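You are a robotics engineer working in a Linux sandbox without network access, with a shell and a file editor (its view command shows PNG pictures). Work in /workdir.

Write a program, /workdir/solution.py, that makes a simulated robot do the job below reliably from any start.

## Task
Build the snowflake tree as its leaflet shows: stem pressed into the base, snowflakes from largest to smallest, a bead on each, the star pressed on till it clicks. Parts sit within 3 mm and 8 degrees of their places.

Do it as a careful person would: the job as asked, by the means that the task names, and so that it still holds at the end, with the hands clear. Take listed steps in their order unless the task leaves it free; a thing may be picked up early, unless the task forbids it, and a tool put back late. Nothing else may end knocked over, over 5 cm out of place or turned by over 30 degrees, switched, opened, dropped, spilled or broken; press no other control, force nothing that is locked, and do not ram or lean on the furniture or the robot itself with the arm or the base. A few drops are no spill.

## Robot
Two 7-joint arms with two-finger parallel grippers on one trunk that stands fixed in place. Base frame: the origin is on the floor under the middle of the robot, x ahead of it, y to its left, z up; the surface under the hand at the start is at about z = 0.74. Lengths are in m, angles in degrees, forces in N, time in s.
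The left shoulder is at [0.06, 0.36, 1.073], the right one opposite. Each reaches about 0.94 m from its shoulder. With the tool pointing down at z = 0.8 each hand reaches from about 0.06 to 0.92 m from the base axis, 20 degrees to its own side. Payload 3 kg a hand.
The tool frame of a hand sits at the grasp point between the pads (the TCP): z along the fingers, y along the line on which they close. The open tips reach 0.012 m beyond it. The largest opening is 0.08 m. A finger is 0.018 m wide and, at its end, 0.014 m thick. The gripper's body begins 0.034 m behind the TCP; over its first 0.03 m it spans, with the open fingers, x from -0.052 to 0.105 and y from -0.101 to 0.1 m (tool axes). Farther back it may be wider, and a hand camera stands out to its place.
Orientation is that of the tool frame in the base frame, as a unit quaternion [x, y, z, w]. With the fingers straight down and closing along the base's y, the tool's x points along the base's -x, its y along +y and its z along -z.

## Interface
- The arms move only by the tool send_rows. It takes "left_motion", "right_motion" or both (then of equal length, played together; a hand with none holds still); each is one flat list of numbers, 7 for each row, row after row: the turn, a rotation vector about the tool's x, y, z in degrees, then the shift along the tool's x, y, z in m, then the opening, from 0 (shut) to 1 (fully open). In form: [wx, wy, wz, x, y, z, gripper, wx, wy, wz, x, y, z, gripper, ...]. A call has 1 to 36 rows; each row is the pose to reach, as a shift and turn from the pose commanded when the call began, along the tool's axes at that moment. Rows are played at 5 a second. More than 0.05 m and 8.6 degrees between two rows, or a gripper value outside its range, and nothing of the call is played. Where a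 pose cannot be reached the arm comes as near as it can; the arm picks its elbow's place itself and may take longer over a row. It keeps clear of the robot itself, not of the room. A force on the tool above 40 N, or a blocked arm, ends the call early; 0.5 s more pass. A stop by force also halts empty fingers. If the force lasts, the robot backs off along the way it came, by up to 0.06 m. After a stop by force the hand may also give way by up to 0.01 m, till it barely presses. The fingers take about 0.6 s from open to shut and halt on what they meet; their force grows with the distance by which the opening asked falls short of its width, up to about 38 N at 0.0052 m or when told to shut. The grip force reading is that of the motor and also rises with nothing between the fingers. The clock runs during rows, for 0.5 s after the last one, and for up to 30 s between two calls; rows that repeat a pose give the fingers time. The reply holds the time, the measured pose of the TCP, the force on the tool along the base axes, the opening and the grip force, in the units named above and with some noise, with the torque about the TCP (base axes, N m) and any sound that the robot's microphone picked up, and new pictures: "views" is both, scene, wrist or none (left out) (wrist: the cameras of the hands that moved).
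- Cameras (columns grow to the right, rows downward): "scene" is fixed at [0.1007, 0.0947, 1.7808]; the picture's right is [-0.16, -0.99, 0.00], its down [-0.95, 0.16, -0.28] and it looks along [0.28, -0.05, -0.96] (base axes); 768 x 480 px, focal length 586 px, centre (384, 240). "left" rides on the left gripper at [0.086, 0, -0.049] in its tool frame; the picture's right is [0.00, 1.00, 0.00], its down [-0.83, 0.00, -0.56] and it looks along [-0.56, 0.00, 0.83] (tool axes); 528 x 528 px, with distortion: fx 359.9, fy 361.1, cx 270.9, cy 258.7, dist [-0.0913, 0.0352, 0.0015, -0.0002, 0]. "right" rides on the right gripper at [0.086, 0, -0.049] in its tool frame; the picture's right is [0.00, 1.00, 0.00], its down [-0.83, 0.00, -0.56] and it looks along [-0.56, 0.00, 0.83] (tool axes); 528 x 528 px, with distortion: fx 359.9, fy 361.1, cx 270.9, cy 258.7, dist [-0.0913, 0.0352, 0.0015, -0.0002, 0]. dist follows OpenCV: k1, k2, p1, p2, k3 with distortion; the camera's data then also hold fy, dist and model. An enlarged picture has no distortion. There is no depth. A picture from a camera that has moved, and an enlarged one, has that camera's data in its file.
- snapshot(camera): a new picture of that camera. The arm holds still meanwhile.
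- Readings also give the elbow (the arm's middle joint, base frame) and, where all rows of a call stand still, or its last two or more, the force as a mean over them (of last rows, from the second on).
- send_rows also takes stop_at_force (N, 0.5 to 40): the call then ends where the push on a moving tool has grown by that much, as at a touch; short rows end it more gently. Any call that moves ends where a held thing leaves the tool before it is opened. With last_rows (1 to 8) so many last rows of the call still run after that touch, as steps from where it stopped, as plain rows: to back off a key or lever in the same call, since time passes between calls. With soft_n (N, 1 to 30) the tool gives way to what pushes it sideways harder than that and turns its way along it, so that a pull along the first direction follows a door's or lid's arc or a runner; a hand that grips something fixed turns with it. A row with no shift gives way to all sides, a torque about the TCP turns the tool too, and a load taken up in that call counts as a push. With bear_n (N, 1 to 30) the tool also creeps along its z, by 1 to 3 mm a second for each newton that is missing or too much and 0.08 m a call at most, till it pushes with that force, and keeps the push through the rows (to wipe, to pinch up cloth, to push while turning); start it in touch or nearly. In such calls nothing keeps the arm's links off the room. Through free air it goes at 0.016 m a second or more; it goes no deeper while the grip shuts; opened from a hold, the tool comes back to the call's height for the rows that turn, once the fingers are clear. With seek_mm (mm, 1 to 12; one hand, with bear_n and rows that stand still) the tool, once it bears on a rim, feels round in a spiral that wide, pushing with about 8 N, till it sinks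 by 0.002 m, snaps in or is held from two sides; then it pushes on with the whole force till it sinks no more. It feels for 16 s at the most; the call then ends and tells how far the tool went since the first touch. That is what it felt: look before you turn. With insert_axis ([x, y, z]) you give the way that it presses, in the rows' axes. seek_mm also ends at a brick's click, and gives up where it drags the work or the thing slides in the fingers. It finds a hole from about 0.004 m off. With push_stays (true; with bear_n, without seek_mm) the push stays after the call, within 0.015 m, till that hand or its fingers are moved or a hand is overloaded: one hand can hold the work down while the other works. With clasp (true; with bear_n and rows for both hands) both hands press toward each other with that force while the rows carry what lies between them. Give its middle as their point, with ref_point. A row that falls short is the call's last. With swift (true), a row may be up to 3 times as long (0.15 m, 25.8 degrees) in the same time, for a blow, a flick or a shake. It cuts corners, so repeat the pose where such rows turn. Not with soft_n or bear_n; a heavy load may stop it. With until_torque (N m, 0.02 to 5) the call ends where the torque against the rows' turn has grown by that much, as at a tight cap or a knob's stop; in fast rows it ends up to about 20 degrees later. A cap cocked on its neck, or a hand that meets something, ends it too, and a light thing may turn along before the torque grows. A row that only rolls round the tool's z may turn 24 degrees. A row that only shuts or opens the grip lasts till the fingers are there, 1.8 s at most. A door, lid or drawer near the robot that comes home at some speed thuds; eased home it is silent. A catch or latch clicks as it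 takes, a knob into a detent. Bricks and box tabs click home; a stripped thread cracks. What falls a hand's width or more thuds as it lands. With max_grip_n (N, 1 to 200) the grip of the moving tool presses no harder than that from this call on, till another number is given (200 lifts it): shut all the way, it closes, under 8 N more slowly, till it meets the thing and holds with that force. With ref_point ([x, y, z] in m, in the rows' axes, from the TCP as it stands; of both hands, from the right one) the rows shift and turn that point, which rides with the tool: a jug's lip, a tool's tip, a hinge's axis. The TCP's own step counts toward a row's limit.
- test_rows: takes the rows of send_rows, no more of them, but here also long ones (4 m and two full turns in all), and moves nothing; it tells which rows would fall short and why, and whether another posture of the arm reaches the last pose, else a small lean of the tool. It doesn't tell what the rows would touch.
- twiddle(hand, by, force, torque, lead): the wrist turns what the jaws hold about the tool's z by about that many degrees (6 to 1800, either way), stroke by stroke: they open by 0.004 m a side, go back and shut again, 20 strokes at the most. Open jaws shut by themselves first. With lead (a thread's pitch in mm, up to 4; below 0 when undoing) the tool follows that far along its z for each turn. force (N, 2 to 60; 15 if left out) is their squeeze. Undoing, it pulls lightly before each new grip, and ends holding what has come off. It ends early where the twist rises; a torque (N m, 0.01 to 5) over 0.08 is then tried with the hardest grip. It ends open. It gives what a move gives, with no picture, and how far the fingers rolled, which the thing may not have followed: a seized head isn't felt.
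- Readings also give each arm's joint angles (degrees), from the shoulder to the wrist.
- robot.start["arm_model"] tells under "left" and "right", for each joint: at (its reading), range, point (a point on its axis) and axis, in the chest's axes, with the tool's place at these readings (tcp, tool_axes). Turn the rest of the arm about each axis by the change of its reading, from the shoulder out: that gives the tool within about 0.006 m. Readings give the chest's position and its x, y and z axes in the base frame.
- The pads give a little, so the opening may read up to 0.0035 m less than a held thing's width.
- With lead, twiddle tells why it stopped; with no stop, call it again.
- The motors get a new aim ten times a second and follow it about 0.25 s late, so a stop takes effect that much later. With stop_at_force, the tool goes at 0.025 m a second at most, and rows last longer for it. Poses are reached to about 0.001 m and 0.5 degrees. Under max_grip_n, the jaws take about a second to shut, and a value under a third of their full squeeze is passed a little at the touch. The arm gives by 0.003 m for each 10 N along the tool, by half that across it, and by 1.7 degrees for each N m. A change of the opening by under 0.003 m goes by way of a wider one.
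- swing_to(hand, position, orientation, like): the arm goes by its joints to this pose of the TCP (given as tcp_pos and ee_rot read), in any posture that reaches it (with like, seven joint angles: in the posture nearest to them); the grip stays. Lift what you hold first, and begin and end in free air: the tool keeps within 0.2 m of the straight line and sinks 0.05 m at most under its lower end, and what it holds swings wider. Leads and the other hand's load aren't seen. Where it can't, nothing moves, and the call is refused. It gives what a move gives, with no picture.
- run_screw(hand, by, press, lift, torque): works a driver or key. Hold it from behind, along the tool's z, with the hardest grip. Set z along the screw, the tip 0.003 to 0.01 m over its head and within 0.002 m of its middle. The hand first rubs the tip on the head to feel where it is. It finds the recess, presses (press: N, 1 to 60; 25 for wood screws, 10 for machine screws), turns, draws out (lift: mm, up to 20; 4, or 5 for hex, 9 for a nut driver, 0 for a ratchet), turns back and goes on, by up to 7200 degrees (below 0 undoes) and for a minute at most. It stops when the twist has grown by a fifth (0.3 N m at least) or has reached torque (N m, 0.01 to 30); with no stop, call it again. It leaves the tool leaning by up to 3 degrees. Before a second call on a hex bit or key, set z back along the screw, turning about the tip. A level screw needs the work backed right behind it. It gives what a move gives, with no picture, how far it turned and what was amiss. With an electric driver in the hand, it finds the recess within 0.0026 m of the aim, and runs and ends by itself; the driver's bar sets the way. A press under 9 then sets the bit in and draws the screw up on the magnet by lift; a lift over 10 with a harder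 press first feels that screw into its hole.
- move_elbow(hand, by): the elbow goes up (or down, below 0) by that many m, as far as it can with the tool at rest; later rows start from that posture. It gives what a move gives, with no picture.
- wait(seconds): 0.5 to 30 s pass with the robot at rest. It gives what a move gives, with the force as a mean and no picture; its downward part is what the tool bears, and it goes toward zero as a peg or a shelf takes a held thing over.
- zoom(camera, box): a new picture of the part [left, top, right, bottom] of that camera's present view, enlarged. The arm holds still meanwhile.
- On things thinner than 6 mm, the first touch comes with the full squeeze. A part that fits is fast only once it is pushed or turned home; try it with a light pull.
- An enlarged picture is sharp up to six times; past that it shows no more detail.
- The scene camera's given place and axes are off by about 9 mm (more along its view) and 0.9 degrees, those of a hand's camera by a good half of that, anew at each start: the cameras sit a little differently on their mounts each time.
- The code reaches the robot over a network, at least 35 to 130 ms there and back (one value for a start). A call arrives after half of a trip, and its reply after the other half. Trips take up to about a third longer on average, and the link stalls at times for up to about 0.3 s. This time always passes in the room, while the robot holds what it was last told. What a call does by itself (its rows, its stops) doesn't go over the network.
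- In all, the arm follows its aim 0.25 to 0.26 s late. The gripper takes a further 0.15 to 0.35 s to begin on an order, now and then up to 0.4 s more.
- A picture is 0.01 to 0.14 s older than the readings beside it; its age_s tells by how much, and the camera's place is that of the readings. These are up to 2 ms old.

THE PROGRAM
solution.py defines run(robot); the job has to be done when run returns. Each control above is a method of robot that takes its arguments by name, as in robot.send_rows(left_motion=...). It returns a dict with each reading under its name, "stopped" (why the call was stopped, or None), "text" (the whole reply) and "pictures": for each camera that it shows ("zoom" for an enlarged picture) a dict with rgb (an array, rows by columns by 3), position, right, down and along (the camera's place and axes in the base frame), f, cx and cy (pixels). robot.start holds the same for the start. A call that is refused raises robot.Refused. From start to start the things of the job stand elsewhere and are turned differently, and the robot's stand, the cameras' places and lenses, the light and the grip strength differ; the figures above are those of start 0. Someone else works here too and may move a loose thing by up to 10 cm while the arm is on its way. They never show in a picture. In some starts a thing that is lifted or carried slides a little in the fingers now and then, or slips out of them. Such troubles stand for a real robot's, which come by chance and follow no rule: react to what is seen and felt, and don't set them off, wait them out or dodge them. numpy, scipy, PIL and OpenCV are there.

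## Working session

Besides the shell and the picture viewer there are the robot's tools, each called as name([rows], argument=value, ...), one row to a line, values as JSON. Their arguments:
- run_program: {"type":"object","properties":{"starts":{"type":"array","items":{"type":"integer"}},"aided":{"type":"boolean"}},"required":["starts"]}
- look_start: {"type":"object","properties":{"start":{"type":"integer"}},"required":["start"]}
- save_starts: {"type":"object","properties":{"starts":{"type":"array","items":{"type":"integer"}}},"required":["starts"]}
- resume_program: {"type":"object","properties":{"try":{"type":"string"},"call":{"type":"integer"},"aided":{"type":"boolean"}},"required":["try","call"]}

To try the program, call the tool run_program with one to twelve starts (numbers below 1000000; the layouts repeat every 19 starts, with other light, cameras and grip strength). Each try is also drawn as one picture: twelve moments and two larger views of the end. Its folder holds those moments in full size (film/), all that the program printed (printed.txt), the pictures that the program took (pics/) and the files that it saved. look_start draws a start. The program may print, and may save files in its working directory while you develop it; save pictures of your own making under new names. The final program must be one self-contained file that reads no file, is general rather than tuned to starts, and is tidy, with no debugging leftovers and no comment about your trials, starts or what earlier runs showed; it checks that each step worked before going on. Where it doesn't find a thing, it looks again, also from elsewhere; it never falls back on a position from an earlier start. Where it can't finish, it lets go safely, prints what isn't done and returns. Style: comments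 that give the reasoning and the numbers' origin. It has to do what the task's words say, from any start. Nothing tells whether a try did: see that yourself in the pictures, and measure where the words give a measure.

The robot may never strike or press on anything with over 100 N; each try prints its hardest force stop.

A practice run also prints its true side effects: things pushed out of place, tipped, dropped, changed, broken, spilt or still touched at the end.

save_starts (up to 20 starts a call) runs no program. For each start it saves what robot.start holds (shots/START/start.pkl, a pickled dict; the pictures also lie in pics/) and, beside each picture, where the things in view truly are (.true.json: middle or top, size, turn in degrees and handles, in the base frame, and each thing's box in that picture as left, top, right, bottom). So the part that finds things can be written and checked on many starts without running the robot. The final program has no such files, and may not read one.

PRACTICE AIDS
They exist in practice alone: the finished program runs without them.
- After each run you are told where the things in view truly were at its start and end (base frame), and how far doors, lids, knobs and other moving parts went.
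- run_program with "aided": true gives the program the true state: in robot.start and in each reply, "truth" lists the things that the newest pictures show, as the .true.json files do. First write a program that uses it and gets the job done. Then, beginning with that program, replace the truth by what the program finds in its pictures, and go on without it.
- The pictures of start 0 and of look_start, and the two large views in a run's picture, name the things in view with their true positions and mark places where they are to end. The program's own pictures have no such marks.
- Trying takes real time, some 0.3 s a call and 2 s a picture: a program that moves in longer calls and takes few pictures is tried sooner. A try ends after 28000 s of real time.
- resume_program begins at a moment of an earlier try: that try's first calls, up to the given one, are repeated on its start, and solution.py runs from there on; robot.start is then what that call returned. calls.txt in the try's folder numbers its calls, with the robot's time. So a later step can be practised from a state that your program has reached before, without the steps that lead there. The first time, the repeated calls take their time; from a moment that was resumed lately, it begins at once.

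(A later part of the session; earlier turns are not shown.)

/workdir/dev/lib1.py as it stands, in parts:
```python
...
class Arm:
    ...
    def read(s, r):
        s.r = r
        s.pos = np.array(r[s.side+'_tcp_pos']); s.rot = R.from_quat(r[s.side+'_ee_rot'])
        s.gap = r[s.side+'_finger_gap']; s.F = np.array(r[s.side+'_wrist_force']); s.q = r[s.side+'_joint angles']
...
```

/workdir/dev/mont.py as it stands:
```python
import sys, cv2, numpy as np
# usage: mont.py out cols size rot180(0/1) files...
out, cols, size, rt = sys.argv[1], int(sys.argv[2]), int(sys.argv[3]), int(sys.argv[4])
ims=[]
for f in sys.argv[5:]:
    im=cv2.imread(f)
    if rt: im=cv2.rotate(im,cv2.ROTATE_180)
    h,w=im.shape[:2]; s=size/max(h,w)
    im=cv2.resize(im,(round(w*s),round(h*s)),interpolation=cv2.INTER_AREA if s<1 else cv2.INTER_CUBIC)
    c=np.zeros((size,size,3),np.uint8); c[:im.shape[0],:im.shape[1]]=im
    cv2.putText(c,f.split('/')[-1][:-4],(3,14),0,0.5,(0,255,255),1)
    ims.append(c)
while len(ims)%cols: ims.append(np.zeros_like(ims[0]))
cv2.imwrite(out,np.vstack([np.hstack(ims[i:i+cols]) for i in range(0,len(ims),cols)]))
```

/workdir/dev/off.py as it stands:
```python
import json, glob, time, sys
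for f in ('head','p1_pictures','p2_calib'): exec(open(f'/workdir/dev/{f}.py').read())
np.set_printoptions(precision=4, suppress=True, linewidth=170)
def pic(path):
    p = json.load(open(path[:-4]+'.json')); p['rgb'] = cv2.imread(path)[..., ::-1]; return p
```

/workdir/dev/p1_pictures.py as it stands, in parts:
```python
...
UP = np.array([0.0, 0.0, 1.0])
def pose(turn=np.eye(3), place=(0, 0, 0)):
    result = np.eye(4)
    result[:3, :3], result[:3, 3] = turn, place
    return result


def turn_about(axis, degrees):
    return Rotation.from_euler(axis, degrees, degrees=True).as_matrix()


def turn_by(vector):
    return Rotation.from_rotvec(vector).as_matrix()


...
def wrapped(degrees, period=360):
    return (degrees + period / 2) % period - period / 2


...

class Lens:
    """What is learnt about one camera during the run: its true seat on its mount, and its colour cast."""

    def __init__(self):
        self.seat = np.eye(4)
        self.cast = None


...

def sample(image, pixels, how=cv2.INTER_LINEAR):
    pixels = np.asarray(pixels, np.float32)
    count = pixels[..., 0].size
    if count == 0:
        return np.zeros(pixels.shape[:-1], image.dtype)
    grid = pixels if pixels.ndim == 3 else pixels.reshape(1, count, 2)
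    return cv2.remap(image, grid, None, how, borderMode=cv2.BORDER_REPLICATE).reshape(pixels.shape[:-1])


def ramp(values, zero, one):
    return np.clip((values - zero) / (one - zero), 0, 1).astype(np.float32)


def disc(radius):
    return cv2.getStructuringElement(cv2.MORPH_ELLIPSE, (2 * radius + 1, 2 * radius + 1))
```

View /tmp/a.png

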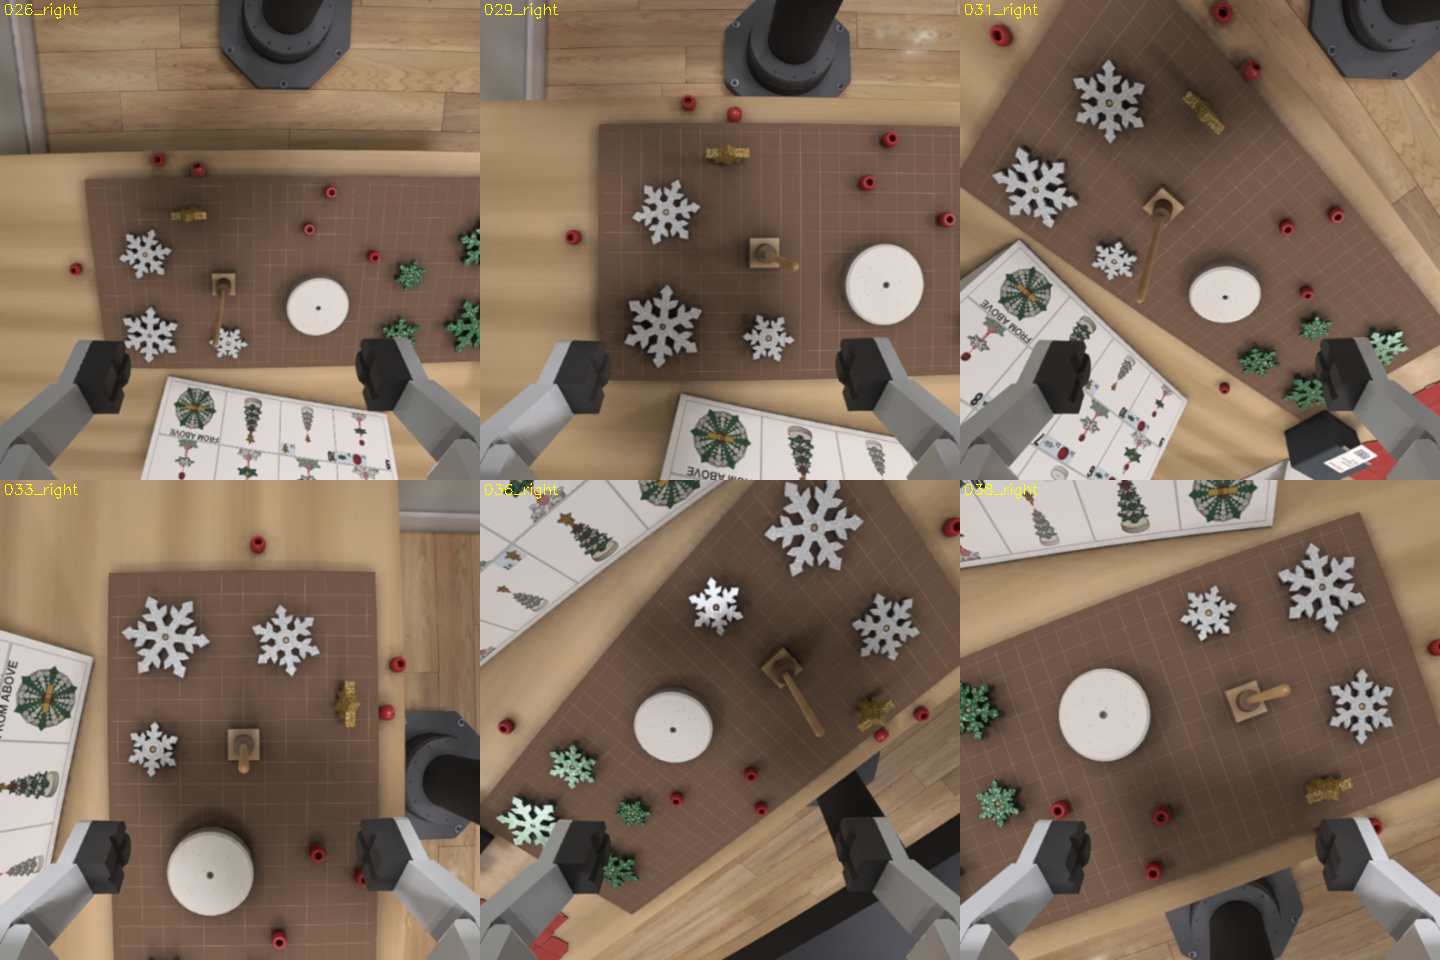

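```bash
cd /workdir && cat > dev/p2_calib.py <<'E'
# ------------------------------------------------------------------ camera calibration
# A hand camera sits about 5 mm and half a degree off its given place, more along its view, and the holes
# allow under 3 mm. The mat's inch grid serves as the calibration target.

def improve(misses, values, weights, expected, doubt):
    """One Gauss-Newton step on the weighted misses, with a normal prior (expected, doubt) on the values."""
    now = misses(values)
    slopes = np.column_stack([(misses(values + nudge) - now) / 1e-5 for nudge in np.eye(len(values)) * 1e-5])
    stiffness = slopes.T @ (slopes * weights[:, None]) + np.diag(doubt ** -2.0)
    return values - np.linalg.solve(stiffness, slopes.T @ (weights * now) + (values - expected) / doubt ** 2)


def grid_marks(view, most=900):
    """Pixels on the mat's thin bright grid lines, and the direction of the line at each."""
    def slope(rows, columns):
        return ndimage.gaussian_filter(view.light, 1.1, order=(rows, columns))

    xx, xy, yy = slope(0, 2), slope(1, 1), slope(2, 0)
    spread = np.hypot((xx - yy) / 2, xy)
    sharp, blunt = (xx + yy) / 2 - spread, (xx + yy) / 2 + spread
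    line = np.arctan2(xy, (xx - yy) / 2) / 2
    across = np.stack([-np.sin(line), np.cos(line)], axis=-1)
    offset = -(slope(0, 1) * across[..., 0] + slope(1, 0) * across[..., 1]) / np.minimum(sharp, -1e-6)
    on_mat = cv2.erode(largest_patch(view.score("mat") > 0.5).astype(np.uint8), disc(5)) > 0
    rows, columns = np.nonzero(on_mat & (abs(offset) < 0.6) & (sharp < -0.004) & (abs(blunt) < -0.4 * sharp))
    # Of the stronger half, which is clear of the grain, take marks evenly from the whole picture.
    strong = np.nonzero(sharp[rows, columns] <= np.median(sharp[rows, columns]))[0] if len(rows) else rows
    chosen = strong[::len(strong) // most + 1]
    rows, columns = rows[chosen], columns[chosen]
    across = across[rows, columns]
    pixels = np.column_stack([columns, rows]) + across * offset[rows, columns, None]
    return pixels, across[:, ::-1] * [1, -1]


def calibrate(views):
    """Set the seat of the views' camera. Returns the mat's height and turn, and the share of marks that fit.

    The values are the seat's turn and shift, and the mat's height, turn and grid phase. Views are added
    one by one, so that each starts within half a square of where the earlier ones put the lines.
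    """
    lens = views[0].lens
    batch = []

    def places(values):
        """For each view and family of lines, how far across the grid its marks lie."""
        lens.seat = pose(turn_by(values[:3]), values[3:6])
        return [((view.at_height(pixels, values[6]) - middle) @ turn_by(UP * values[7]))[:, axis] - values[8 + axis]
                for view, pixels, axis in batch]

    def wave(place):
        return np.exp(2j * np.pi * place / GRID_PITCH).mean()

    def phase(place):
        return np.angle(wave(place)) / (2 * np.pi) * GRID_PITCH

    expected = np.array([0, 0, 0, 0, 0, 0, TABLE_GUESS + MAT_THICKNESS, 0, 0, 0])
    doubt = np.array([0.006, 0.006, 0.006, 0.003, 0.003, 0.008, 0.005, 10, 10, 10])
    values = expected.copy()
    lens.seat = np.eye(4)
    for view in views:
        pixels, along = grid_marks(view)
        points = view.at_height(pixels, values[6])
        steps = view.at_height(pixels + along, values[6]) - points
        directions = np.arctan2(steps[:, 1], steps[:, 0])
        turn = values[7] if batch else np.angle(np.exp(4j * directions).sum()) / 4
        families = [pixels[abs(np.cos(directions - turn)) < 0.23], pixels[abs(np.sin(directions - turn)) < 0.23]]
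        if min(map(len, families)) < 50:
            continue
        batch += [(view, families[0], 0), (view, families[1], 1)]
        if len(batch) == 2:
            # The seat's error along the view scales the grid by up to 5 %: search it, with the mat's turn.
            middle = points.mean(axis=0)
            trials = [expected + [0, 0, 0, 0, 0, back, 0, turn + more, 0, 0]
                      for back in np.arange(-0.03, 0.031, 0.004) for more in np.arange(-0.03, 0.031, 0.01)]
            values = max(trials, key=lambda trial: sum(abs(wave(place)) for place in places(trial)))
            values[8:] = [phase(place) for place in places(values)]
        for reach in (0.004, 0.003, 0.002, 0.001, 0.0007, 0.0007):
            now = places(values)
            strays = np.concatenate([wrapped(place - phase(place), GRID_PITCH) for place in now])
            lines = np.concatenate([np.round((place - phase(place)) / GRID_PITCH) * GRID_PITCH for place in now])
            weights = 0.002 ** -2 / (1 + (strays / reach) ** 2) ** 2
            values = improve(lambda trial: np.concatenate(places(trial)) - lines, values, weights, expected, doubt)
    if len(batch) < 8:
        return expected[6], 0.0, 0.0
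    share = min(np.mean(abs(wrapped(place, GRID_PITCH)) < 0.0008) for place in places(values))
    return values[6], np.degrees(values[7]), share


E
python - <<'E'
import re
s=open('/workdir/dev/p1_pictures.py').read()
a=s.index('class Lens:'); 
s=s[:a]+'''def sample(image, pixels, how=cv2.INTER_LINEAR):
    """The image's values at an array of (column, row) places."""
    flat = np.asarray(pixels, np.float32).reshape(-1, 2)
    grid = np.resize(flat, (len(flat) // 1024 + 1, 1024, 2))  # remap takes no side longer than 32767
    return cv2.remap(image, grid, None, how, borderMode=cv2.BORDER_REPLICATE).ravel()[:len(flat)].reshape(
        np.shape(pixels)[:-1])


def ramp(values, zero, one):
    return np.clip((values - zero) / (one - zero), 0, 1).astype(np.float32)


def disc(radius):
    return cv2.getStructuringElement(cv2.MORPH_ELLIPSE, (2 * radius + 1, 2 * radius + 1))


def largest_patch(mask):
    labels, count = ndimage.label(mask)
    return labels == 1 + np.argmax(np.bincount(labels.ravel())[1:]) if count else mask


class Lens:
    """What is learnt about one camera during the run: its true seat on its mount, and its colour cast."""

    def __init__(self):
        self.seat = np.eye(4)
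        self.cast = np.zeros(2)


class View:
    """A picture without distortion, in colour ratios that shade and exposure leave alone.

    warm = ln(R/G) and yellow = ln(G/B) are 0 on white. The mat reads MAT_COLOUR, the table about
    (0.14, 0.24) and the stem (0.22, 0.38); beads are over 0.5 in warm, green is under -0.15 and gold
    is over 0.5 in yellow.
    """

    def __init__(self, picture, lens):
        self.lens = lens
        axes = Rotation.from_matrix(np.column_stack([picture["right"], picture["down"], picture["along"]]))
        self.given = pose(axes.as_matrix(), picture["position"])
        self.focal = np.array([picture["f"], picture.get("fy", picture["f"])], float)
        self.centre = np.array([picture["cx"], picture["cy"]], float) - 0.5
        rgb = np.asarray(picture["rgb"], np.float32)
        if "dist" in picture:
            matrix = np.array([[self.focal[0], 0, self.centre[0]], [0, self.focal[1], self.centre[1]], [0, 0, 1]])
            rgb = cv2.undistort(rgb, matrix, np.asarray(picture["dist"], float))
        self.size = np.array(rgb.shape[1::-1])
        self.light = np.log(rgb.mean(axis=2) + 4)
        logs = np.log(cv2.GaussianBlur(rgb, (0, 0), 0.7) + 4)  # the 4 keeps the grain of dark pixels down
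        self.ratios = logs[..., :2] - logs[..., 1:]
        self.hidden = np.zeros(self.light.shape, np.uint8)  # where a hand is in the way
        self.scores = {}

    @property
    def frame(self):
        return self.given @ self.lens.seat

    @property
    def eye(self):
        return self.frame[:3, 3]

    def project(self, points):
        frame = self.frame
        local = (points - frame[:3, 3]) @ frame[:3, :3]
        return local[..., :2] / np.maximum(local[..., 2:], 0.005) * self.focal + self.centre

    def rays(self, pixels):
        flat = (np.asarray(pixels, float) - self.centre) / self.focal
        return np.concatenate([flat, np.ones(flat.shape[:-1] + (1,))], axis=-1) @ self.frame[:3, :3].T

    def at_height(self, pixels, height):
        """Where the rays through these pixels meet the level plane at that height."""
        rays = self.rays(pixels)
        return self.eye + rays * ((height - self.eye[2]) / np.minimum(rays[..., 2:], -1e-3))

    def pixels_per_metre(self, point):
        return self.focal[0] / max((np.asarray(point) - self.eye) @ self.frame[:3, 2], 0.005)

    def shows(self, pixels, border=2):
        """Which of these pixels lie in the picture and not behind a hand."""
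        inside = np.all((pixels >= border) & (pixels <= self.size - 1 - border), axis=-1)
        return inside & (sample(self.hidden, pixels, cv2.INTER_NEAREST) == 0)

    def learn_cast(self):
        """Take the camera's colour cast from the mat: the commonest colour that is near enough to the mat's."""
        off = cv2.GaussianBlur(self.ratios, (0, 0), 2)[self.hidden == 0] - MAT_COLOUR
        off = off[(abs(off).max(axis=1) < 0.15) & (self.light[self.hidden == 0] < np.median(self.light))]
        counts, warm, yellow = np.histogram2d(*off.T, bins=60, range=[(-0.15, 0.15)] * 2)
        row, column = np.unravel_index(np.argmax(ndimage.gaussian_filter(counts, 1)), counts.shape)
        self.lens.cast = np.array([warm[row:row + 2].mean(), yellow[column:column + 2].mean()])
        self.scores.clear()

    def score(self, colour):
        """How well each pixel matches that colour, from 0 to 1; 0.5 lies about midway to what surrounds it."""
        if colour not in self.scores:
            ratios = cv2.GaussianBlur(self.ratios, (0, 0), 1.5) if colour in ("mat", "table") else self.ratios
            warm, yellow = np.moveaxis(ratios - self.lens.cast, -1, 0)
            self.scores[colour] = COLOURS[colour](warm, yellow)
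        return self.scores[colour]


COLOURS = {
    "mat": lambda warm, yellow: ramp(np.hypot(warm - MAT_COLOUR[0], yellow - MAT_COLOUR[1]), 0.09, 0.02),
    "table": lambda warm, yellow: ramp(np.hypot(warm - 0.14, yellow - 0.25), 0.10, 0.04),
    "white": lambda warm, yellow: ramp(np.hypot(warm, yellow), 0.20, 0.04),
    "green": lambda warm, yellow: ramp(warm, 0.10, -0.14),
    "red": lambda warm, yellow: ramp(warm - yellow, 0.10, 0.60),
    "wood": lambda warm, yellow: ramp(yellow, 0.23, 0.36),
    "gold": lambda warm, yellow: ramp(yellow - warm, 0.10, 0.32),
}


'''
open('/workdir/dev/p1_pictures.py','w').write(s)
E
cat > dev/head.py <<'E'
import cv2
import numpy as np
from scipy import ndimage
from scipy.spatial.transform import Rotation
GRID_PITCH = 0.0254
TABLE_GUESS = 0.74
MAT_THICKNESS = 0.012
MAT_COLOUR = np.array([0.215, 0.165])
E
cat > dev/t1.py <<'E'
exec(open('/workdir/dev/off.py').read())
for run in ('010_start6','010_start7','010_start9'):
  for side in ('left','right'):
    fs = sorted(glob.glob(f'runs/{run}/pics/*_{side}.png'))[1:7]
    if len(fs)<6: continue
    lens = Lens(); vs = [View(pic(f), lens) for f in fs]; vs[0].learn_cast()
    for sub in (vs[1:], vs[:0:-1], vs[2:]):
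        t=time.time(); r = calibrate(sub)
        print(run, side, np.array(r), lens.seat[:3,3]*1000, Rotation.from_matrix(lens.seat[:3,:3]).as_rotvec(degrees=True), lens.cast, round(time.time()-t,1))
E
python dev/t1.py
```

```text
010_start6 left [0.7517 0.0158 0.9614] [ 0.2846 -4.2527  3.824 ] [-0.1964 -0.282   0.6539] [-0.0075  0.0075] 0.8
010_start6 left [0.7518 0.0157 0.9614] [ 0.2841 -4.2529  3.8233] [-0.1965 -0.2819  0.654 ] [-0.0075  0.0075] 0.4
010_start6 left [0.7517 0.0061 0.9649] [ 0.2241 -4.3839  3.9483] [-0.2142 -0.2661  0.6647] [-0.0075  0.0075] 0.3
010_start7 left [0.7521 0.109  0.9587] [-0.4102  4.284  -0.6803] [ 0.1059 -0.1072  0.15  ] [0.0825 0.0625] 0.5
010_start7 left [0.7521 0.109  0.9587] [-0.4102  4.284  -0.6803] [ 0.1059 -0.1072  0.15  ] [0.0825 0.0625] 0.4
010_start7 left [0.7523 0.1423 0.9665] [-0.5505  4.368  -0.9381] [ 0.1142 -0.1088  0.1228] [0.0825 0.0625] 0.3
010_start7 right [ 0.7518 -0.0168  0.9712] [  0.4292  -1.9148 -14.8863] [0.1799 0.4882 0.4322] [0.0325 0.0175] 0.4
010_start7 right [ 0.7518 -0.0168  0.9712] [  0.4292  -1.9148 -14.8863] [0.1799 0.4882 0.4322] [0.0325 0.0175] 0.4
010_start7 right [0.7517 0.0136 0.9794] [  0.2671  -1.8623 -14.9113] [0.1946 0.5156 0.406 ] [0.0325 0.0175] 0.3
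010_start9 left [0.7517 0.0846 0.9767] [-4.486   5.01   -0.3913] [-0.2252  0.1971 -0.4912] [ 0.0175 -0.0175] 0.7
010_start9 left [0.7517 0.0846 0.9767] [-4.488   5.0117 -0.3908] [-0.225   0.1974 -0.4913] [ 0.0175 -0.0175] 0.5
010_start9 left [0.7519 0.1002 0.981 ] [-4.4906  5.2234 -0.6497] [-0.1957  0.1766 -0.5049] [ 0.0175 -0.0175] 0.3
010_start9 right [0.7507 0.0238 0.9481] [-0.1729  1.2114 18.9257] [-0.0853  0.1936 -0.1274] [ 0.0175 -0.0175] 0.4
010_start9 right [0.7507 0.0238 0.9481] [-0.1729  1.2114 18.9257] [-0.0853  0.1936 -0.1274] [ 0.0175 -0.0175] 0.4
010_start9 right [ 0.751  -0.0723  0.9708] [ 0.039   1.0891 18.7287] [-0.134   0.1575 -0.0348] [ 0.0175 -0.0175] 0.3
```

```bash
cd /workdir && sed -i 's/0.003, 0.003, 0.008, 0.005, 10/0.004, 0.004, 0.012, 0.005, 10/; s/np.arange(-0.03, 0.031, 0.004) for more/np.arange(-0.04, 0.041, 0.004) for more/; s/by up to 5 %/by up to a tenth/' dev/p2_calib.py && cat > dev/t5.py <<'E'
exec(open('/workdir/dev/off.py').read())
import matplotlib; matplotlib.use('Agg'); import matplotlib.pyplot as plt
fig,ax=plt.subplots(2,5,figsize=(18,7.5))
for j,(run,side) in enumerate((('010_start9','right'),('010_start6','left'))):
    fs = sorted(glob.glob(f'runs/{run}/pics/*_{side}.png'))[1:7]
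    lens = Lens(); vs = [View(pic(f), lens) for f in fs]; vs[0].learn_cast()
    z,yaw,sh = calibrate(vs[1:])
    allp=[]
    for v in vs[1:]:
        px,al=grid_marks(v); P=v.at_height(px,z)@turn_about('z',yaw); d=v.at_height(px+al,z)@turn_about('z',yaw)-P
        fam=(abs(d[:,0])>abs(d[:,1])).astype(int); allp.append((px,P[np.arange(len(P)),fam],fam))
    ph=[np.angle(np.exp(2j*np.pi*np.concatenate([p[f==k] for _,p,f in allp])/GRID_PITCH).sum())/2/np.pi*GRID_PITCH for k in (0,1)]
    for i,(px,p,f) in enumerate(allp):
        r=wrapped(p-np.array(ph)[f],GRID_PITCH)*1000
        ax[j,i].scatter(px[:,0],-px[:,1],c=r,s=6,cmap='bwr',vmin=-.8,vmax=.8); ax[j,i].set_title('%.2f %.2f age %.2f'%(np.median(r[f==0]),np.median(r[f==1]),pic(fs[i+1]).get('age_s',-1))); ax[j,i].set_facecolor('gray')
plt.tight_layout(); plt.savefig('/tmp/a.png',dpi=80)
E
python dev/t5.py
```

```text
Traceback (most recent call last):
  File "/workdir/dev/t5.py", line 2, in <module>
    import matplotlib; matplotlib.use('Agg'); import matplotlib.pyplot as plt
    ^^^^^^^^^^^^^^^^^
ModuleNotFoundError: No module named 'matplotlib'
```

```bash
cd /workdir && cat > dev/t5.py <<'E'
exec(open('/workdir/dev/off.py').read())
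rows=[]
for j,(run,side) in enumerate((('010_start9','right'),('010_start6','left'))):
    fs = sorted(glob.glob(f'runs/{run}/pics/*_{side}.png'))[1:7]
    lens = Lens(); vs = [View(pic(f), lens) for f in fs]; vs[0].learn_cast()
    z,yaw,sh = calibrate(vs[1:])
    allp=[]
    for v in vs[1:]:
        px,al=grid_marks(v); P=v.at_height(px,z)@turn_about('z',yaw); d=v.at_height(px+al,z)@turn_about('z',yaw)-P
        fam=(abs(d[:,0])>abs(d[:,1])).astype(int); allp.append((px,P[np.arange(len(P)),fam],fam))
    ph=[np.angle(np.exp(2j*np.pi*np.concatenate([p[f==k] for _,p,f in allp])/GRID_PITCH).sum())/2/np.pi*GRID_PITCH for k in (0,1)]
    row=[]
    for i,(px,p,f) in enumerate(allp):
        r=wrapped(p-np.array(ph)[f],GRID_PITCH)*1000
        im=np.full((528,528,3),60,np.uint8)
        for q,e in zip(px,r):
            t=np.clip(e/.8,-1,1); c=(255*(1-max(t,0)),255*(1-abs(t)),255*(1+min(t,0)))
            cv2.circle(im,(int(q[0]),int(q[1])),3,c,-1)
        print(run,i,'%.2f %.2f age %s'%(np.median(r[f==0]),np.median(r[f==1]),pic(fs[i+1]).get('age_s',-1)))
        row.append(cv2.resize(im,(300,300),interpolation=cv2.INTER_AREA))
    rows.append(np.hstack(row))
cv2.imwrite('/tmp/a.png',np.vstack(rows))
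E
python dev/t5.py
```

```text
010_start9 0 0.16 -0.12 age 0.025
010_start9 1 -0.18 0.12 age 0.046
010_start9 2 -0.16 -0.07 age 0.043
010_start9 3 0.28 0.22 age 0.05
010_start9 4 0.00 -0.06 age 0.035
010_start6 0 -0.08 0.07 age 0.093
010_start6 1 -0.02 -0.09 age 0.085
010_start6 2 0.08 0.02 age 0.084
010_start6 3 0.05 0.08 age 0.097
010_start6 4 -0.09 -0.03 age 0.089
```

View /tmp/a.png

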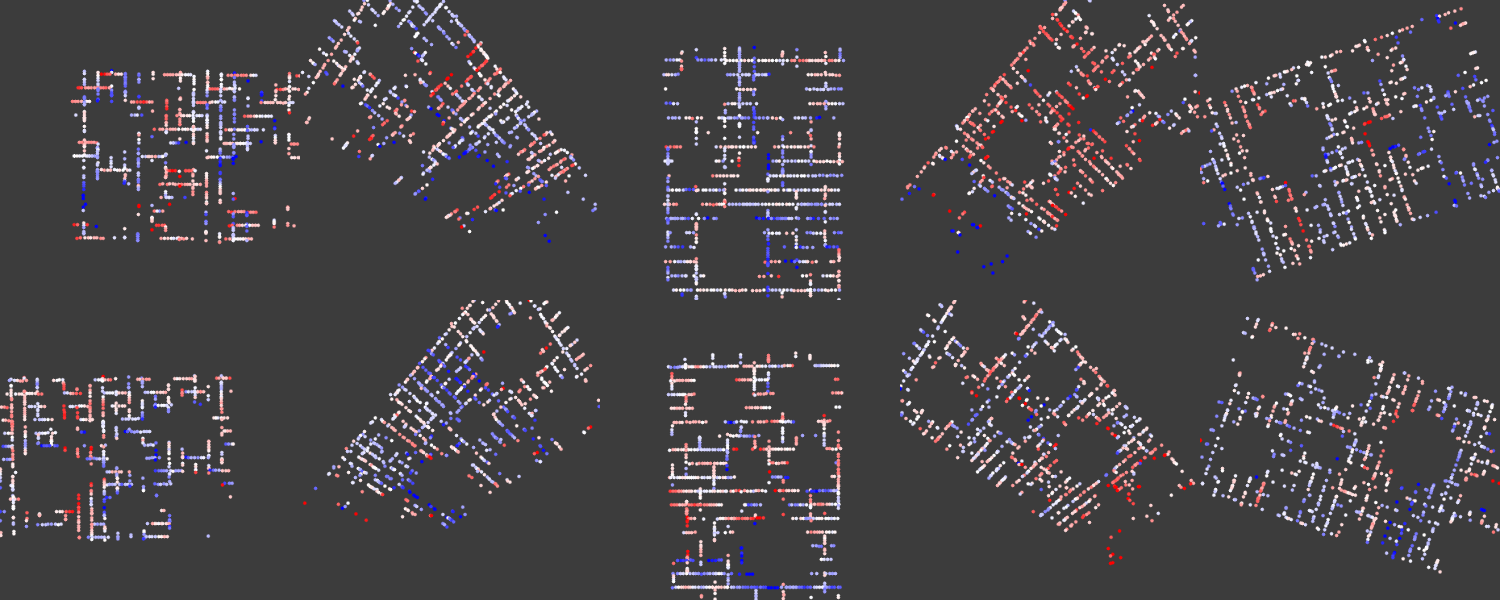

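```bash
cd /workdir && python dev/mont.py /tmp/a.png 4 380 0 runs/004_start3/pics/*_zoom.png && python dev/mont.py /tmp/b.png 4 380 0 runs/005_start4/pics/{016,018,020,022,028,032,035}_zoom.png
```

```text
(no output)
```

View /tmp/a.png

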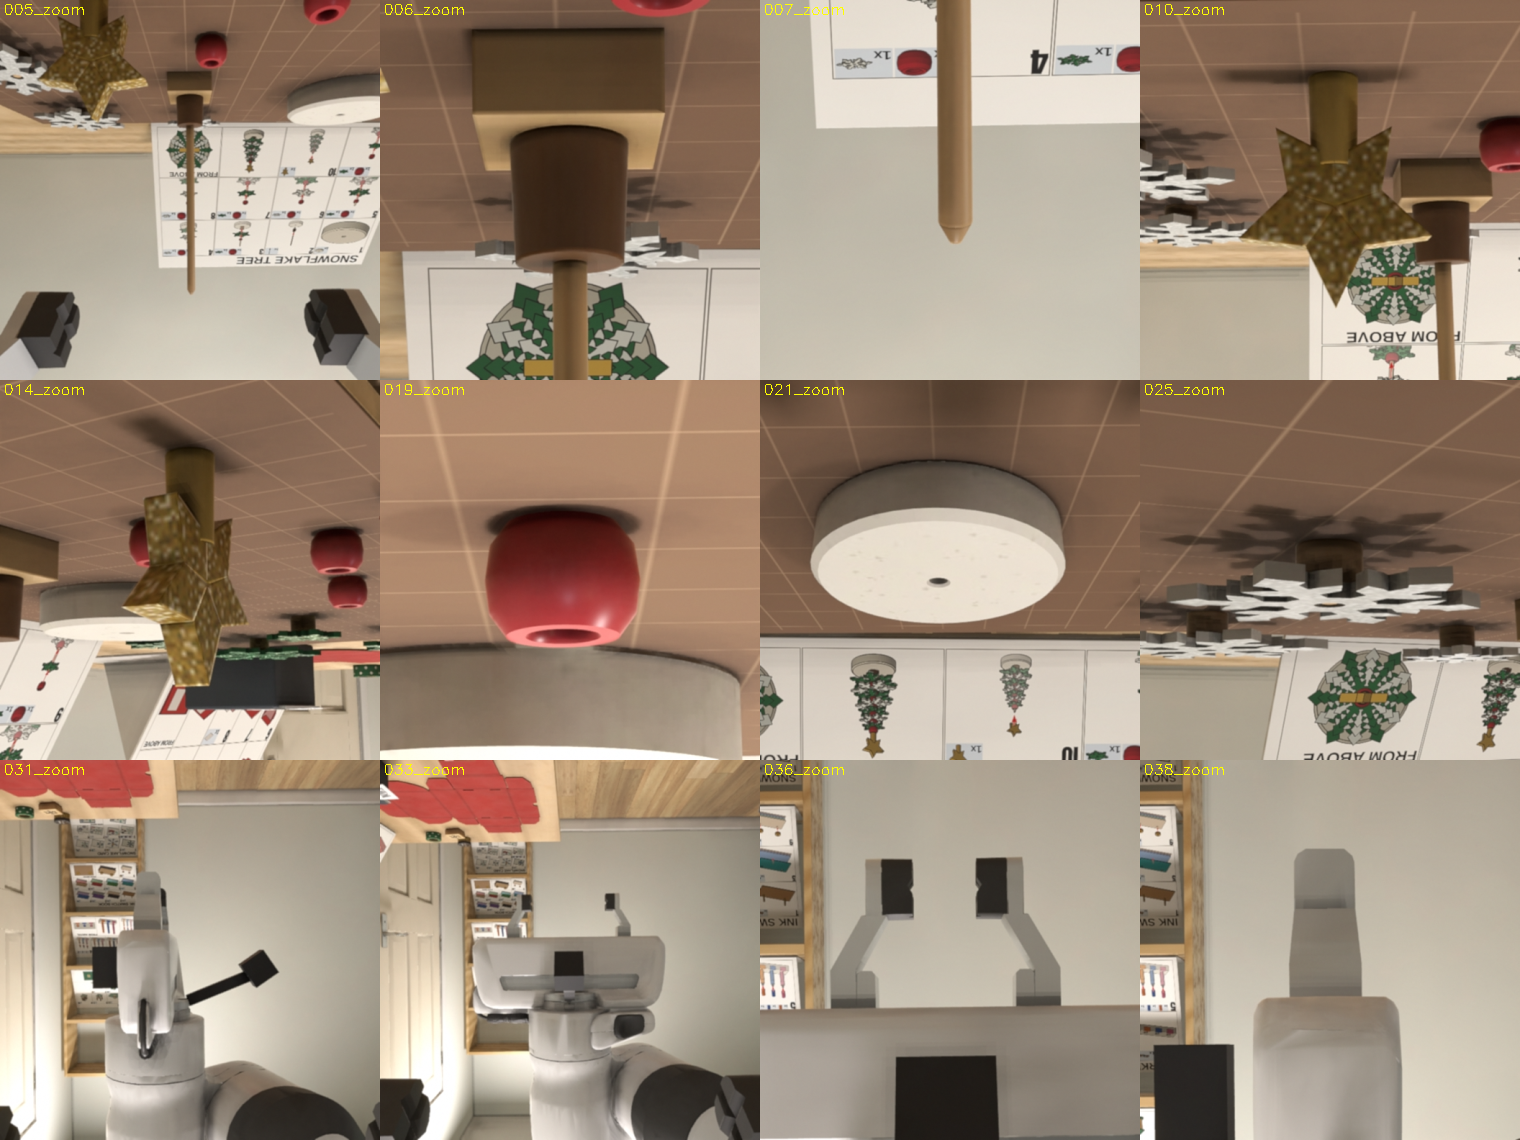

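View /tmp/b.png

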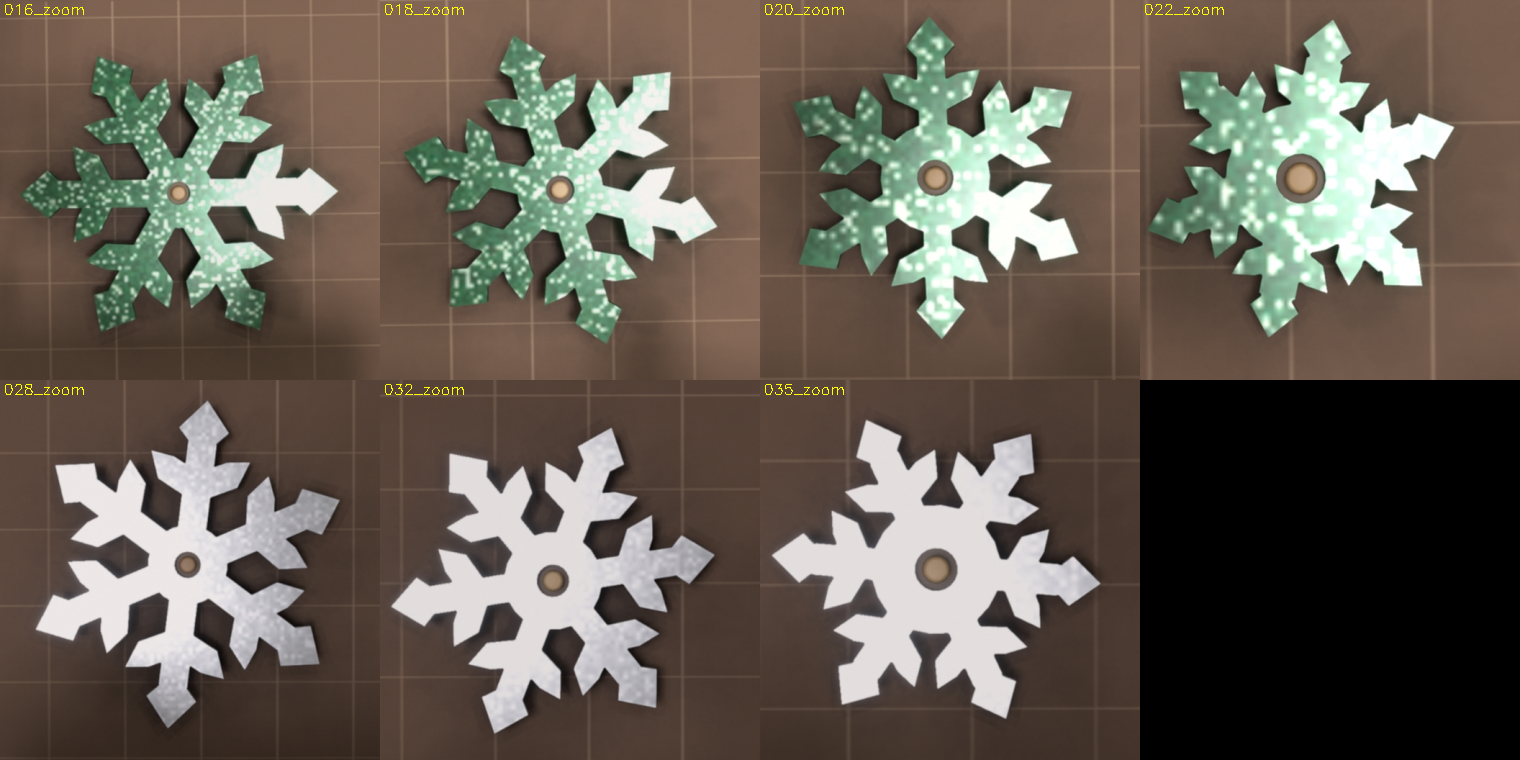

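```bash
cd /workdir && cat > dev/t6.py <<'E'
exec(open('/workdir/dev/off.py').read())
outs=[]
for n,D in (('016',114),('028',104),('018',94),('032',84),('020',74),('035',64),('022',54)):
    v=View(pic(f'runs/005_start4/pics/{n}_zoom.png'),Lens())
    warm=v.ratios[...,0]; m=largest_patch(warm<0.11); m=ndimage.binary_fill_holes(m)
    c=v.at_height(np.argwhere(m)[:,::-1],.768); cen=c.mean(0); rel=(c-cen); z=rel[:,0]+1j*rel[:,1]
    R=np.sort(abs(z))[-5]; yaw=np.angle((z**6*(abs(z)>.8*R)).sum())/6
    u,w=np.meshgrid(np.linspace(0,1.05,420),np.linspace(0,.4,160)); acc=0
    for k in range(6):
        for sg in (1,-1):
            q=(u+1j*sg*w)*R*np.exp(1j*(yaw+k*np.pi/3)); P=cen+np.stack([q.real,q.imag,0*u],-1)
            acc=acc+sample(ramp(warm,.2,.02),v.project(P))/12
    cs,_=cv2.findContours((acc>.5).astype(np.uint8),cv2.RETR_EXTERNAL,cv2.CHAIN_APPROX_NONE); cs=max(cs,key=len)
    print(D,'R %.1f'%(R*1e3),[(round(x/399,3),round(y/397.5,3)) for x,y in cv2.approxPolyDP(cs,2.5,True)[:,0].tolist()])
    outs.append((acc*255).astype(np.uint8))
outs.append(outs[0]*0)
cv2.imwrite('/tmp/a.png',np.vstack([np.hstack(outs[i:i+2]) for i in range(0,8,2)]))
E
python dev/t6.py
```

```text
114 R 56.8 [(0.0, 0.252), (0.033, 0.279), (0.098, 0.4), (0.571, 0.4), (0.464, 0.297), (0.348, 0.297), (0.343, 0.289), (0.358, 0.282), (0.333, 0.294), (0.298, 0.287), (0.216, 0.143), (0.223, 0.121), (0.258, 0.111), (0.401, 0.116), (0.421, 0.143), (0.421, 0.166), (0.429, 0.171), (0.421, 0.156), (0.431, 0.153), (0.459, 0.211), (0.501, 0.262), (0.637, 0.294), (0.657, 0.279), (0.649, 0.179), (0.634, 0.131), (0.647, 0.103), (0.744, 0.108), (0.792, 0.143), (0.825, 0.146), (0.972, 0.02), (0.975, 0.0), (0.053, 0.0), (0.045, 0.03), (0.02, 0.05), (0.0, 0.053)]
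104 R 52.5 [(0.0, 0.267), (0.043, 0.284), (0.108, 0.4), (0.569, 0.4), (0.466, 0.307), (0.296, 0.297), (0.223, 0.176), (0.226, 0.143), (0.261, 0.106), (0.336, 0.101), (0.406, 0.108), (0.501, 0.252), (0.637, 0.294), (0.657, 0.272), (0.647, 0.179), (0.629, 0.118), (0.639, 0.096), (0.744, 0.101), (0.787, 0.136), (0.827, 0.143), (0.977, 0.015), (0.977, 0.0), (0.065, 0.0), (0.053, 0.038), (0.025, 0.06), (0.0, 0.065)]
94 R 47.1 [(0.0, 0.292), (0.038, 0.307), (0.053, 0.325), (0.073, 0.4), (0.564, 0.4), (0.566, 0.392), (0.504, 0.33), (0.449, 0.289), (0.316, 0.274), (0.258, 0.214), (0.248, 0.191), (0.248, 0.153), (0.263, 0.133), (0.311, 0.116), (0.391, 0.133), (0.476, 0.244), (0.622, 0.294), (0.652, 0.264), (0.639, 0.141), (0.652, 0.108), (0.729, 0.106), (0.807, 0.143), (0.855, 0.118), (0.967, 0.015), (0.96, 0.0), (0.053, 0.0), (0.048, 0.035), (0.0, 0.058)]
84 R 42.5 [(0.0, 0.319), (0.038, 0.325), (0.08, 0.367), (0.085, 0.4), (0.571, 0.4), (0.469, 0.307), (0.441, 0.297), (0.336, 0.294), (0.278, 0.254), (0.263, 0.194), (0.278, 0.156), (0.303, 0.128), (0.338, 0.116), (0.396, 0.128), (0.426, 0.146), (0.489, 0.244), (0.634, 0.294), (0.654, 0.274), (0.639, 0.101), (0.749, 0.103), (0.789, 0.138), (0.82, 0.143), (0.97, 0.023), (0.975, 0.0), (0.078, 0.0), (0.073, 0.028), (0.04, 0.068), (0.0, 0.075)]
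74 R 37.2 [(0.0, 0.362), (0.06, 0.362), (0.08, 0.4), (0.564, 0.4), (0.564, 0.385), (0.481, 0.299), (0.391, 0.292), (0.358, 0.274), (0.348, 0.284), (0.318, 0.284), (0.298, 0.264), (0.283, 0.231), (0.346, 0.128), (0.404, 0.133), (0.421, 0.158), (0.416, 0.171), (0.454, 0.199), (0.499, 0.267), (0.619, 0.294), (0.659, 0.264), (0.654, 0.196), (0.637, 0.143), (0.647, 0.103), (0.742, 0.111), (0.782, 0.141), (0.797, 0.136), (0.825, 0.146), (0.965, 0.025), (0.967, 0.0), (0.083, 0.0), (0.073, 0.038), (0.048, 0.068), (0.0, 0.081)]
64 R 32.3 [(0.0, 0.4), (0.574, 0.4), (0.469, 0.297), (0.366, 0.274), (0.348, 0.231), (0.376, 0.186), (0.401, 0.176), (0.426, 0.181), (0.486, 0.254), (0.639, 0.299), (0.659, 0.282), (0.649, 0.153), (0.657, 0.121), (0.682, 0.111), (0.747, 0.108), (0.802, 0.146), (0.827, 0.146), (0.952, 0.043), (0.985, 0.0), (0.098, 0.0), (0.095, 0.028), (0.075, 0.063), (0.033, 0.093), (0.0, 0.098)]
54 R 26.8 [(0.0, 0.4), (0.576, 0.4), (0.469, 0.294), (0.446, 0.294), (0.416, 0.272), (0.411, 0.254), (0.429, 0.226), (0.471, 0.234), (0.496, 0.262), (0.649, 0.299), (0.662, 0.289), (0.652, 0.131), (0.757, 0.118), (0.799, 0.148), (0.83, 0.148), (0.97, 0.03), (0.99, 0.0), (0.12, 0.0), (0.108, 0.065), (0.055, 0.108), (0.0, 0.126)]
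```

View /tmp/a.png

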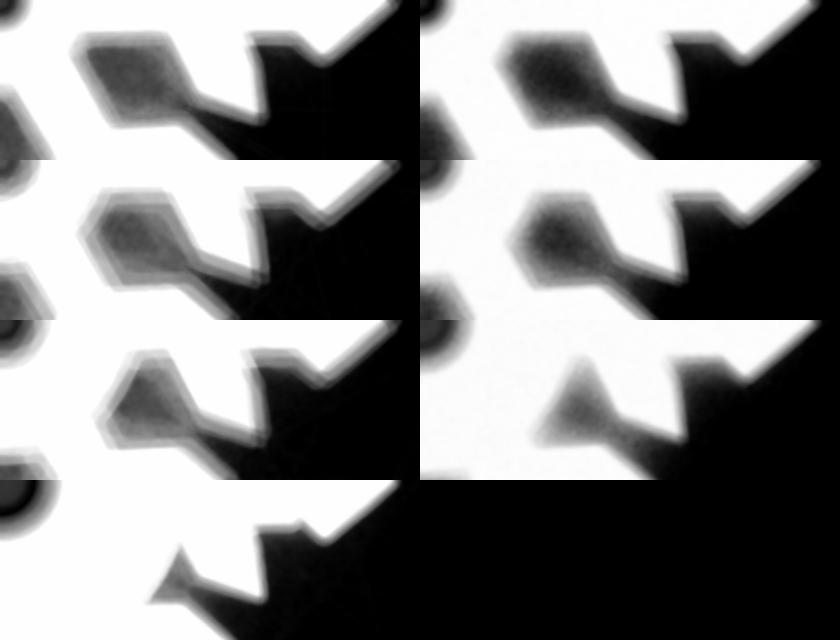

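```bash
cd /workdir && python - <<'E'
import pickle, json
s=pickle.load(open('shots/3/start.pkl','rb'))
print([k for k in s])
m=s['arm_model']; print(m.keys())
for side in ('left','right'):
    print(m[side] if side=='left' else m[side])
print(s['chest position'] if 'chest position' in s else None)
print({k:(v if k!='rgb' else v.shape) for k,v in s['pictures']['left'].items()})
E
head -c 900 shots/3/pics/000_scene.true.json; ls runs/010_start7; sed -n 1,12p runs/010_start7/calls.txt | cut -c1-200
```

```text
['stopped', 'text', 'time', 'left_tcp_pos', 'left_ee_rot', 'left_wrist_force', 'left_moment', 'left_finger_gap', 'left_gripper_force', 'left_joint angles', 'left_elbow', 'right_tcp_pos', 'right_ee_rot', 'right_wrist_force', 'right_moment', 'right_finger_gap', 'right_gripper_force', 'right_joint angles', 'right_elbow', 'chest position', 'chest axes', 'pictures', 'arm_model']
dict_keys(['left', 'right'])
{'at': [6.52, 1.28, 4.26, 127.38, -0.12, 51.35, 10.89], 'range': [[-164.0, 164.0], [-99.0, 99.0], [-164.0, 164.0], [6.0, 174.0], [-164.0, 164.0], [-33.0, 179.0], [-209.0, 119.0]], 'point': [[0.06, 0.36, 0.0], [0.06, 0.36, 0.0], [0.067, 0.3592, 0.3159], [0.148, 0.3438, 0.3141], [0.4932, 0.2777, 0.1387], [0.4932, 0.2777, 0.1387], [0.5796, 0.2612, 0.0317]], 'axis': [[0.0, 0.0, -1.0], [0.1136, 0.9935, 0.0], [-0.0222, 0.0025, -0.9998], [0.1871, 0.9823, -0.0017], [-0.767, 0.1471, 0.6246], [0.1884, 0.9821, 0.0], [0.0, 0.0, 1.0]], 'slides': [False, False, False, False, False, False, False], 'tcp': [0.5796, 0.2612, -0.0683], 'tool_axes': [[-1.0, -0.0005, 0.0], [-0.0005, 1.0, 0.0], [0.0, 0.0, -1.0]]}
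{'at': [8.81, -17.18, 7.89, 142.42, 2.85, 54.63, 14.69], 'range': [[-164.0, 164.0], [-99.0, 99.0], [-164.0, 164.0], [6.0, 174.0], [-164.0, 164.0], [-33.0, 179.0], [-209.0, 119.0]], 'point': [[0.06, -0.36, 0.0], [0.06, -0.36, 0.0], [-0.0322, -0.3743, 0.3019], [0.0432, -0.3511, 0.326], [0.3912, -0.2556, 0.171], [0.3912, -0.2556, 0.171], [0.4763, -0.2332, 0.064]], 'axis': [[0.0, 0.0, 1.0], [-0.1532, 0.9882, 0.0], [-0.2918, -0.0452, 0.9554], [-0.2814, 0.9587, -0.0406], [0.7888, 0.207, -0.5788], [-0.2539, 0.9672, 0.0], [0.0001, 0.0001, -1.0]], 'slides': [False, False, False, False, False, False, False], 'tcp': [0.4763, -0.2332, -0.036], 'tool_axes': [[-1.0, -0.0003, -0.0001], [-0.0003, 1.0, 0.0001], [0.0001, 0.0001, -1.0]]}
[0.0, 0.0001, 1.0729]
{'position': array([0.4927, 0.2613, 1.0531]), 'right': array([ 7.0e-04,  1.0e+00, -1.2e-03]), 'down': array([8.268e-01, 1.000e-04, 5.624e-01]), 'along': array([ 0.5624, -0.0014, -0.8268]), 'f': 359.9, 'cx': 270.9, 'cy': 258.7, 'fy': 361.1, 'dist': array([-0.0913,  0.0352,  0.0015, -0.0002,  0.    ]), 'model': 'radial', 'age_s': 0.133, 'rgb': (528, 528, 3)}
{"time_s": 0.0, "things": [{"name": "huge green snowflake", "centre": [0.785, 0.3, 0.766], "size": [0.114, 0.099, 0.004], "yaw": -90.0, "tilt": 0, "foot_top_z": [0.764, 0.768], "box": [224, 112, 274, 159]}, {"name": "red wooden bead", "centre": [0.576, 0.139, 0.759], "size": [0.021, 0.021, 0.015], "yaw": 175.0, "tilt": 0, "foot_top_z": [0.752, 0.767], "box": [280, 244, 290, 254]}, {"name": "large white snowflake", "centre": [0.79, -0.255, 0.766], "size": [0.104, 0.09, 0.004], "yaw": -67.0, "tilt": 0, "foot_top_z": [0.764, 0.768], "box": [479, 188, 530, 232]}, {"name": "red wooden bead", "centre": [0.582, -0.066, 0.759], "size": [0.021, 0.021, 0.015], "yaw": 32.0, "tilt": 0, "foot_top_z":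 [0.752, 0.767], "box": [379, 272, 390, 283]}, {"name": "large green snowflake", "centre": [0.64, 0.29, 0.766], "size": [0.094, 0.081, 0.004], "yaw": -44.0, "tilt": 0, "foot_top_z": [0.764, 0.768], "box":calls.txt
film
film.png
log.txt
pics
printed.txt
solution.py
1 0.1 s test_rows
2 0.2 s test_rows
3 0.3 s test_rows
4 1.9 s send_rows
5 4.2 s send_rows
6 7.4 s send_rows
7 7.5 s snapshot
8 9.4 s send_rows
9 9.5 s snapshot
10 12.6 s send_rows
11 12.7 s snapshot
12 15.3 s send_rows
```

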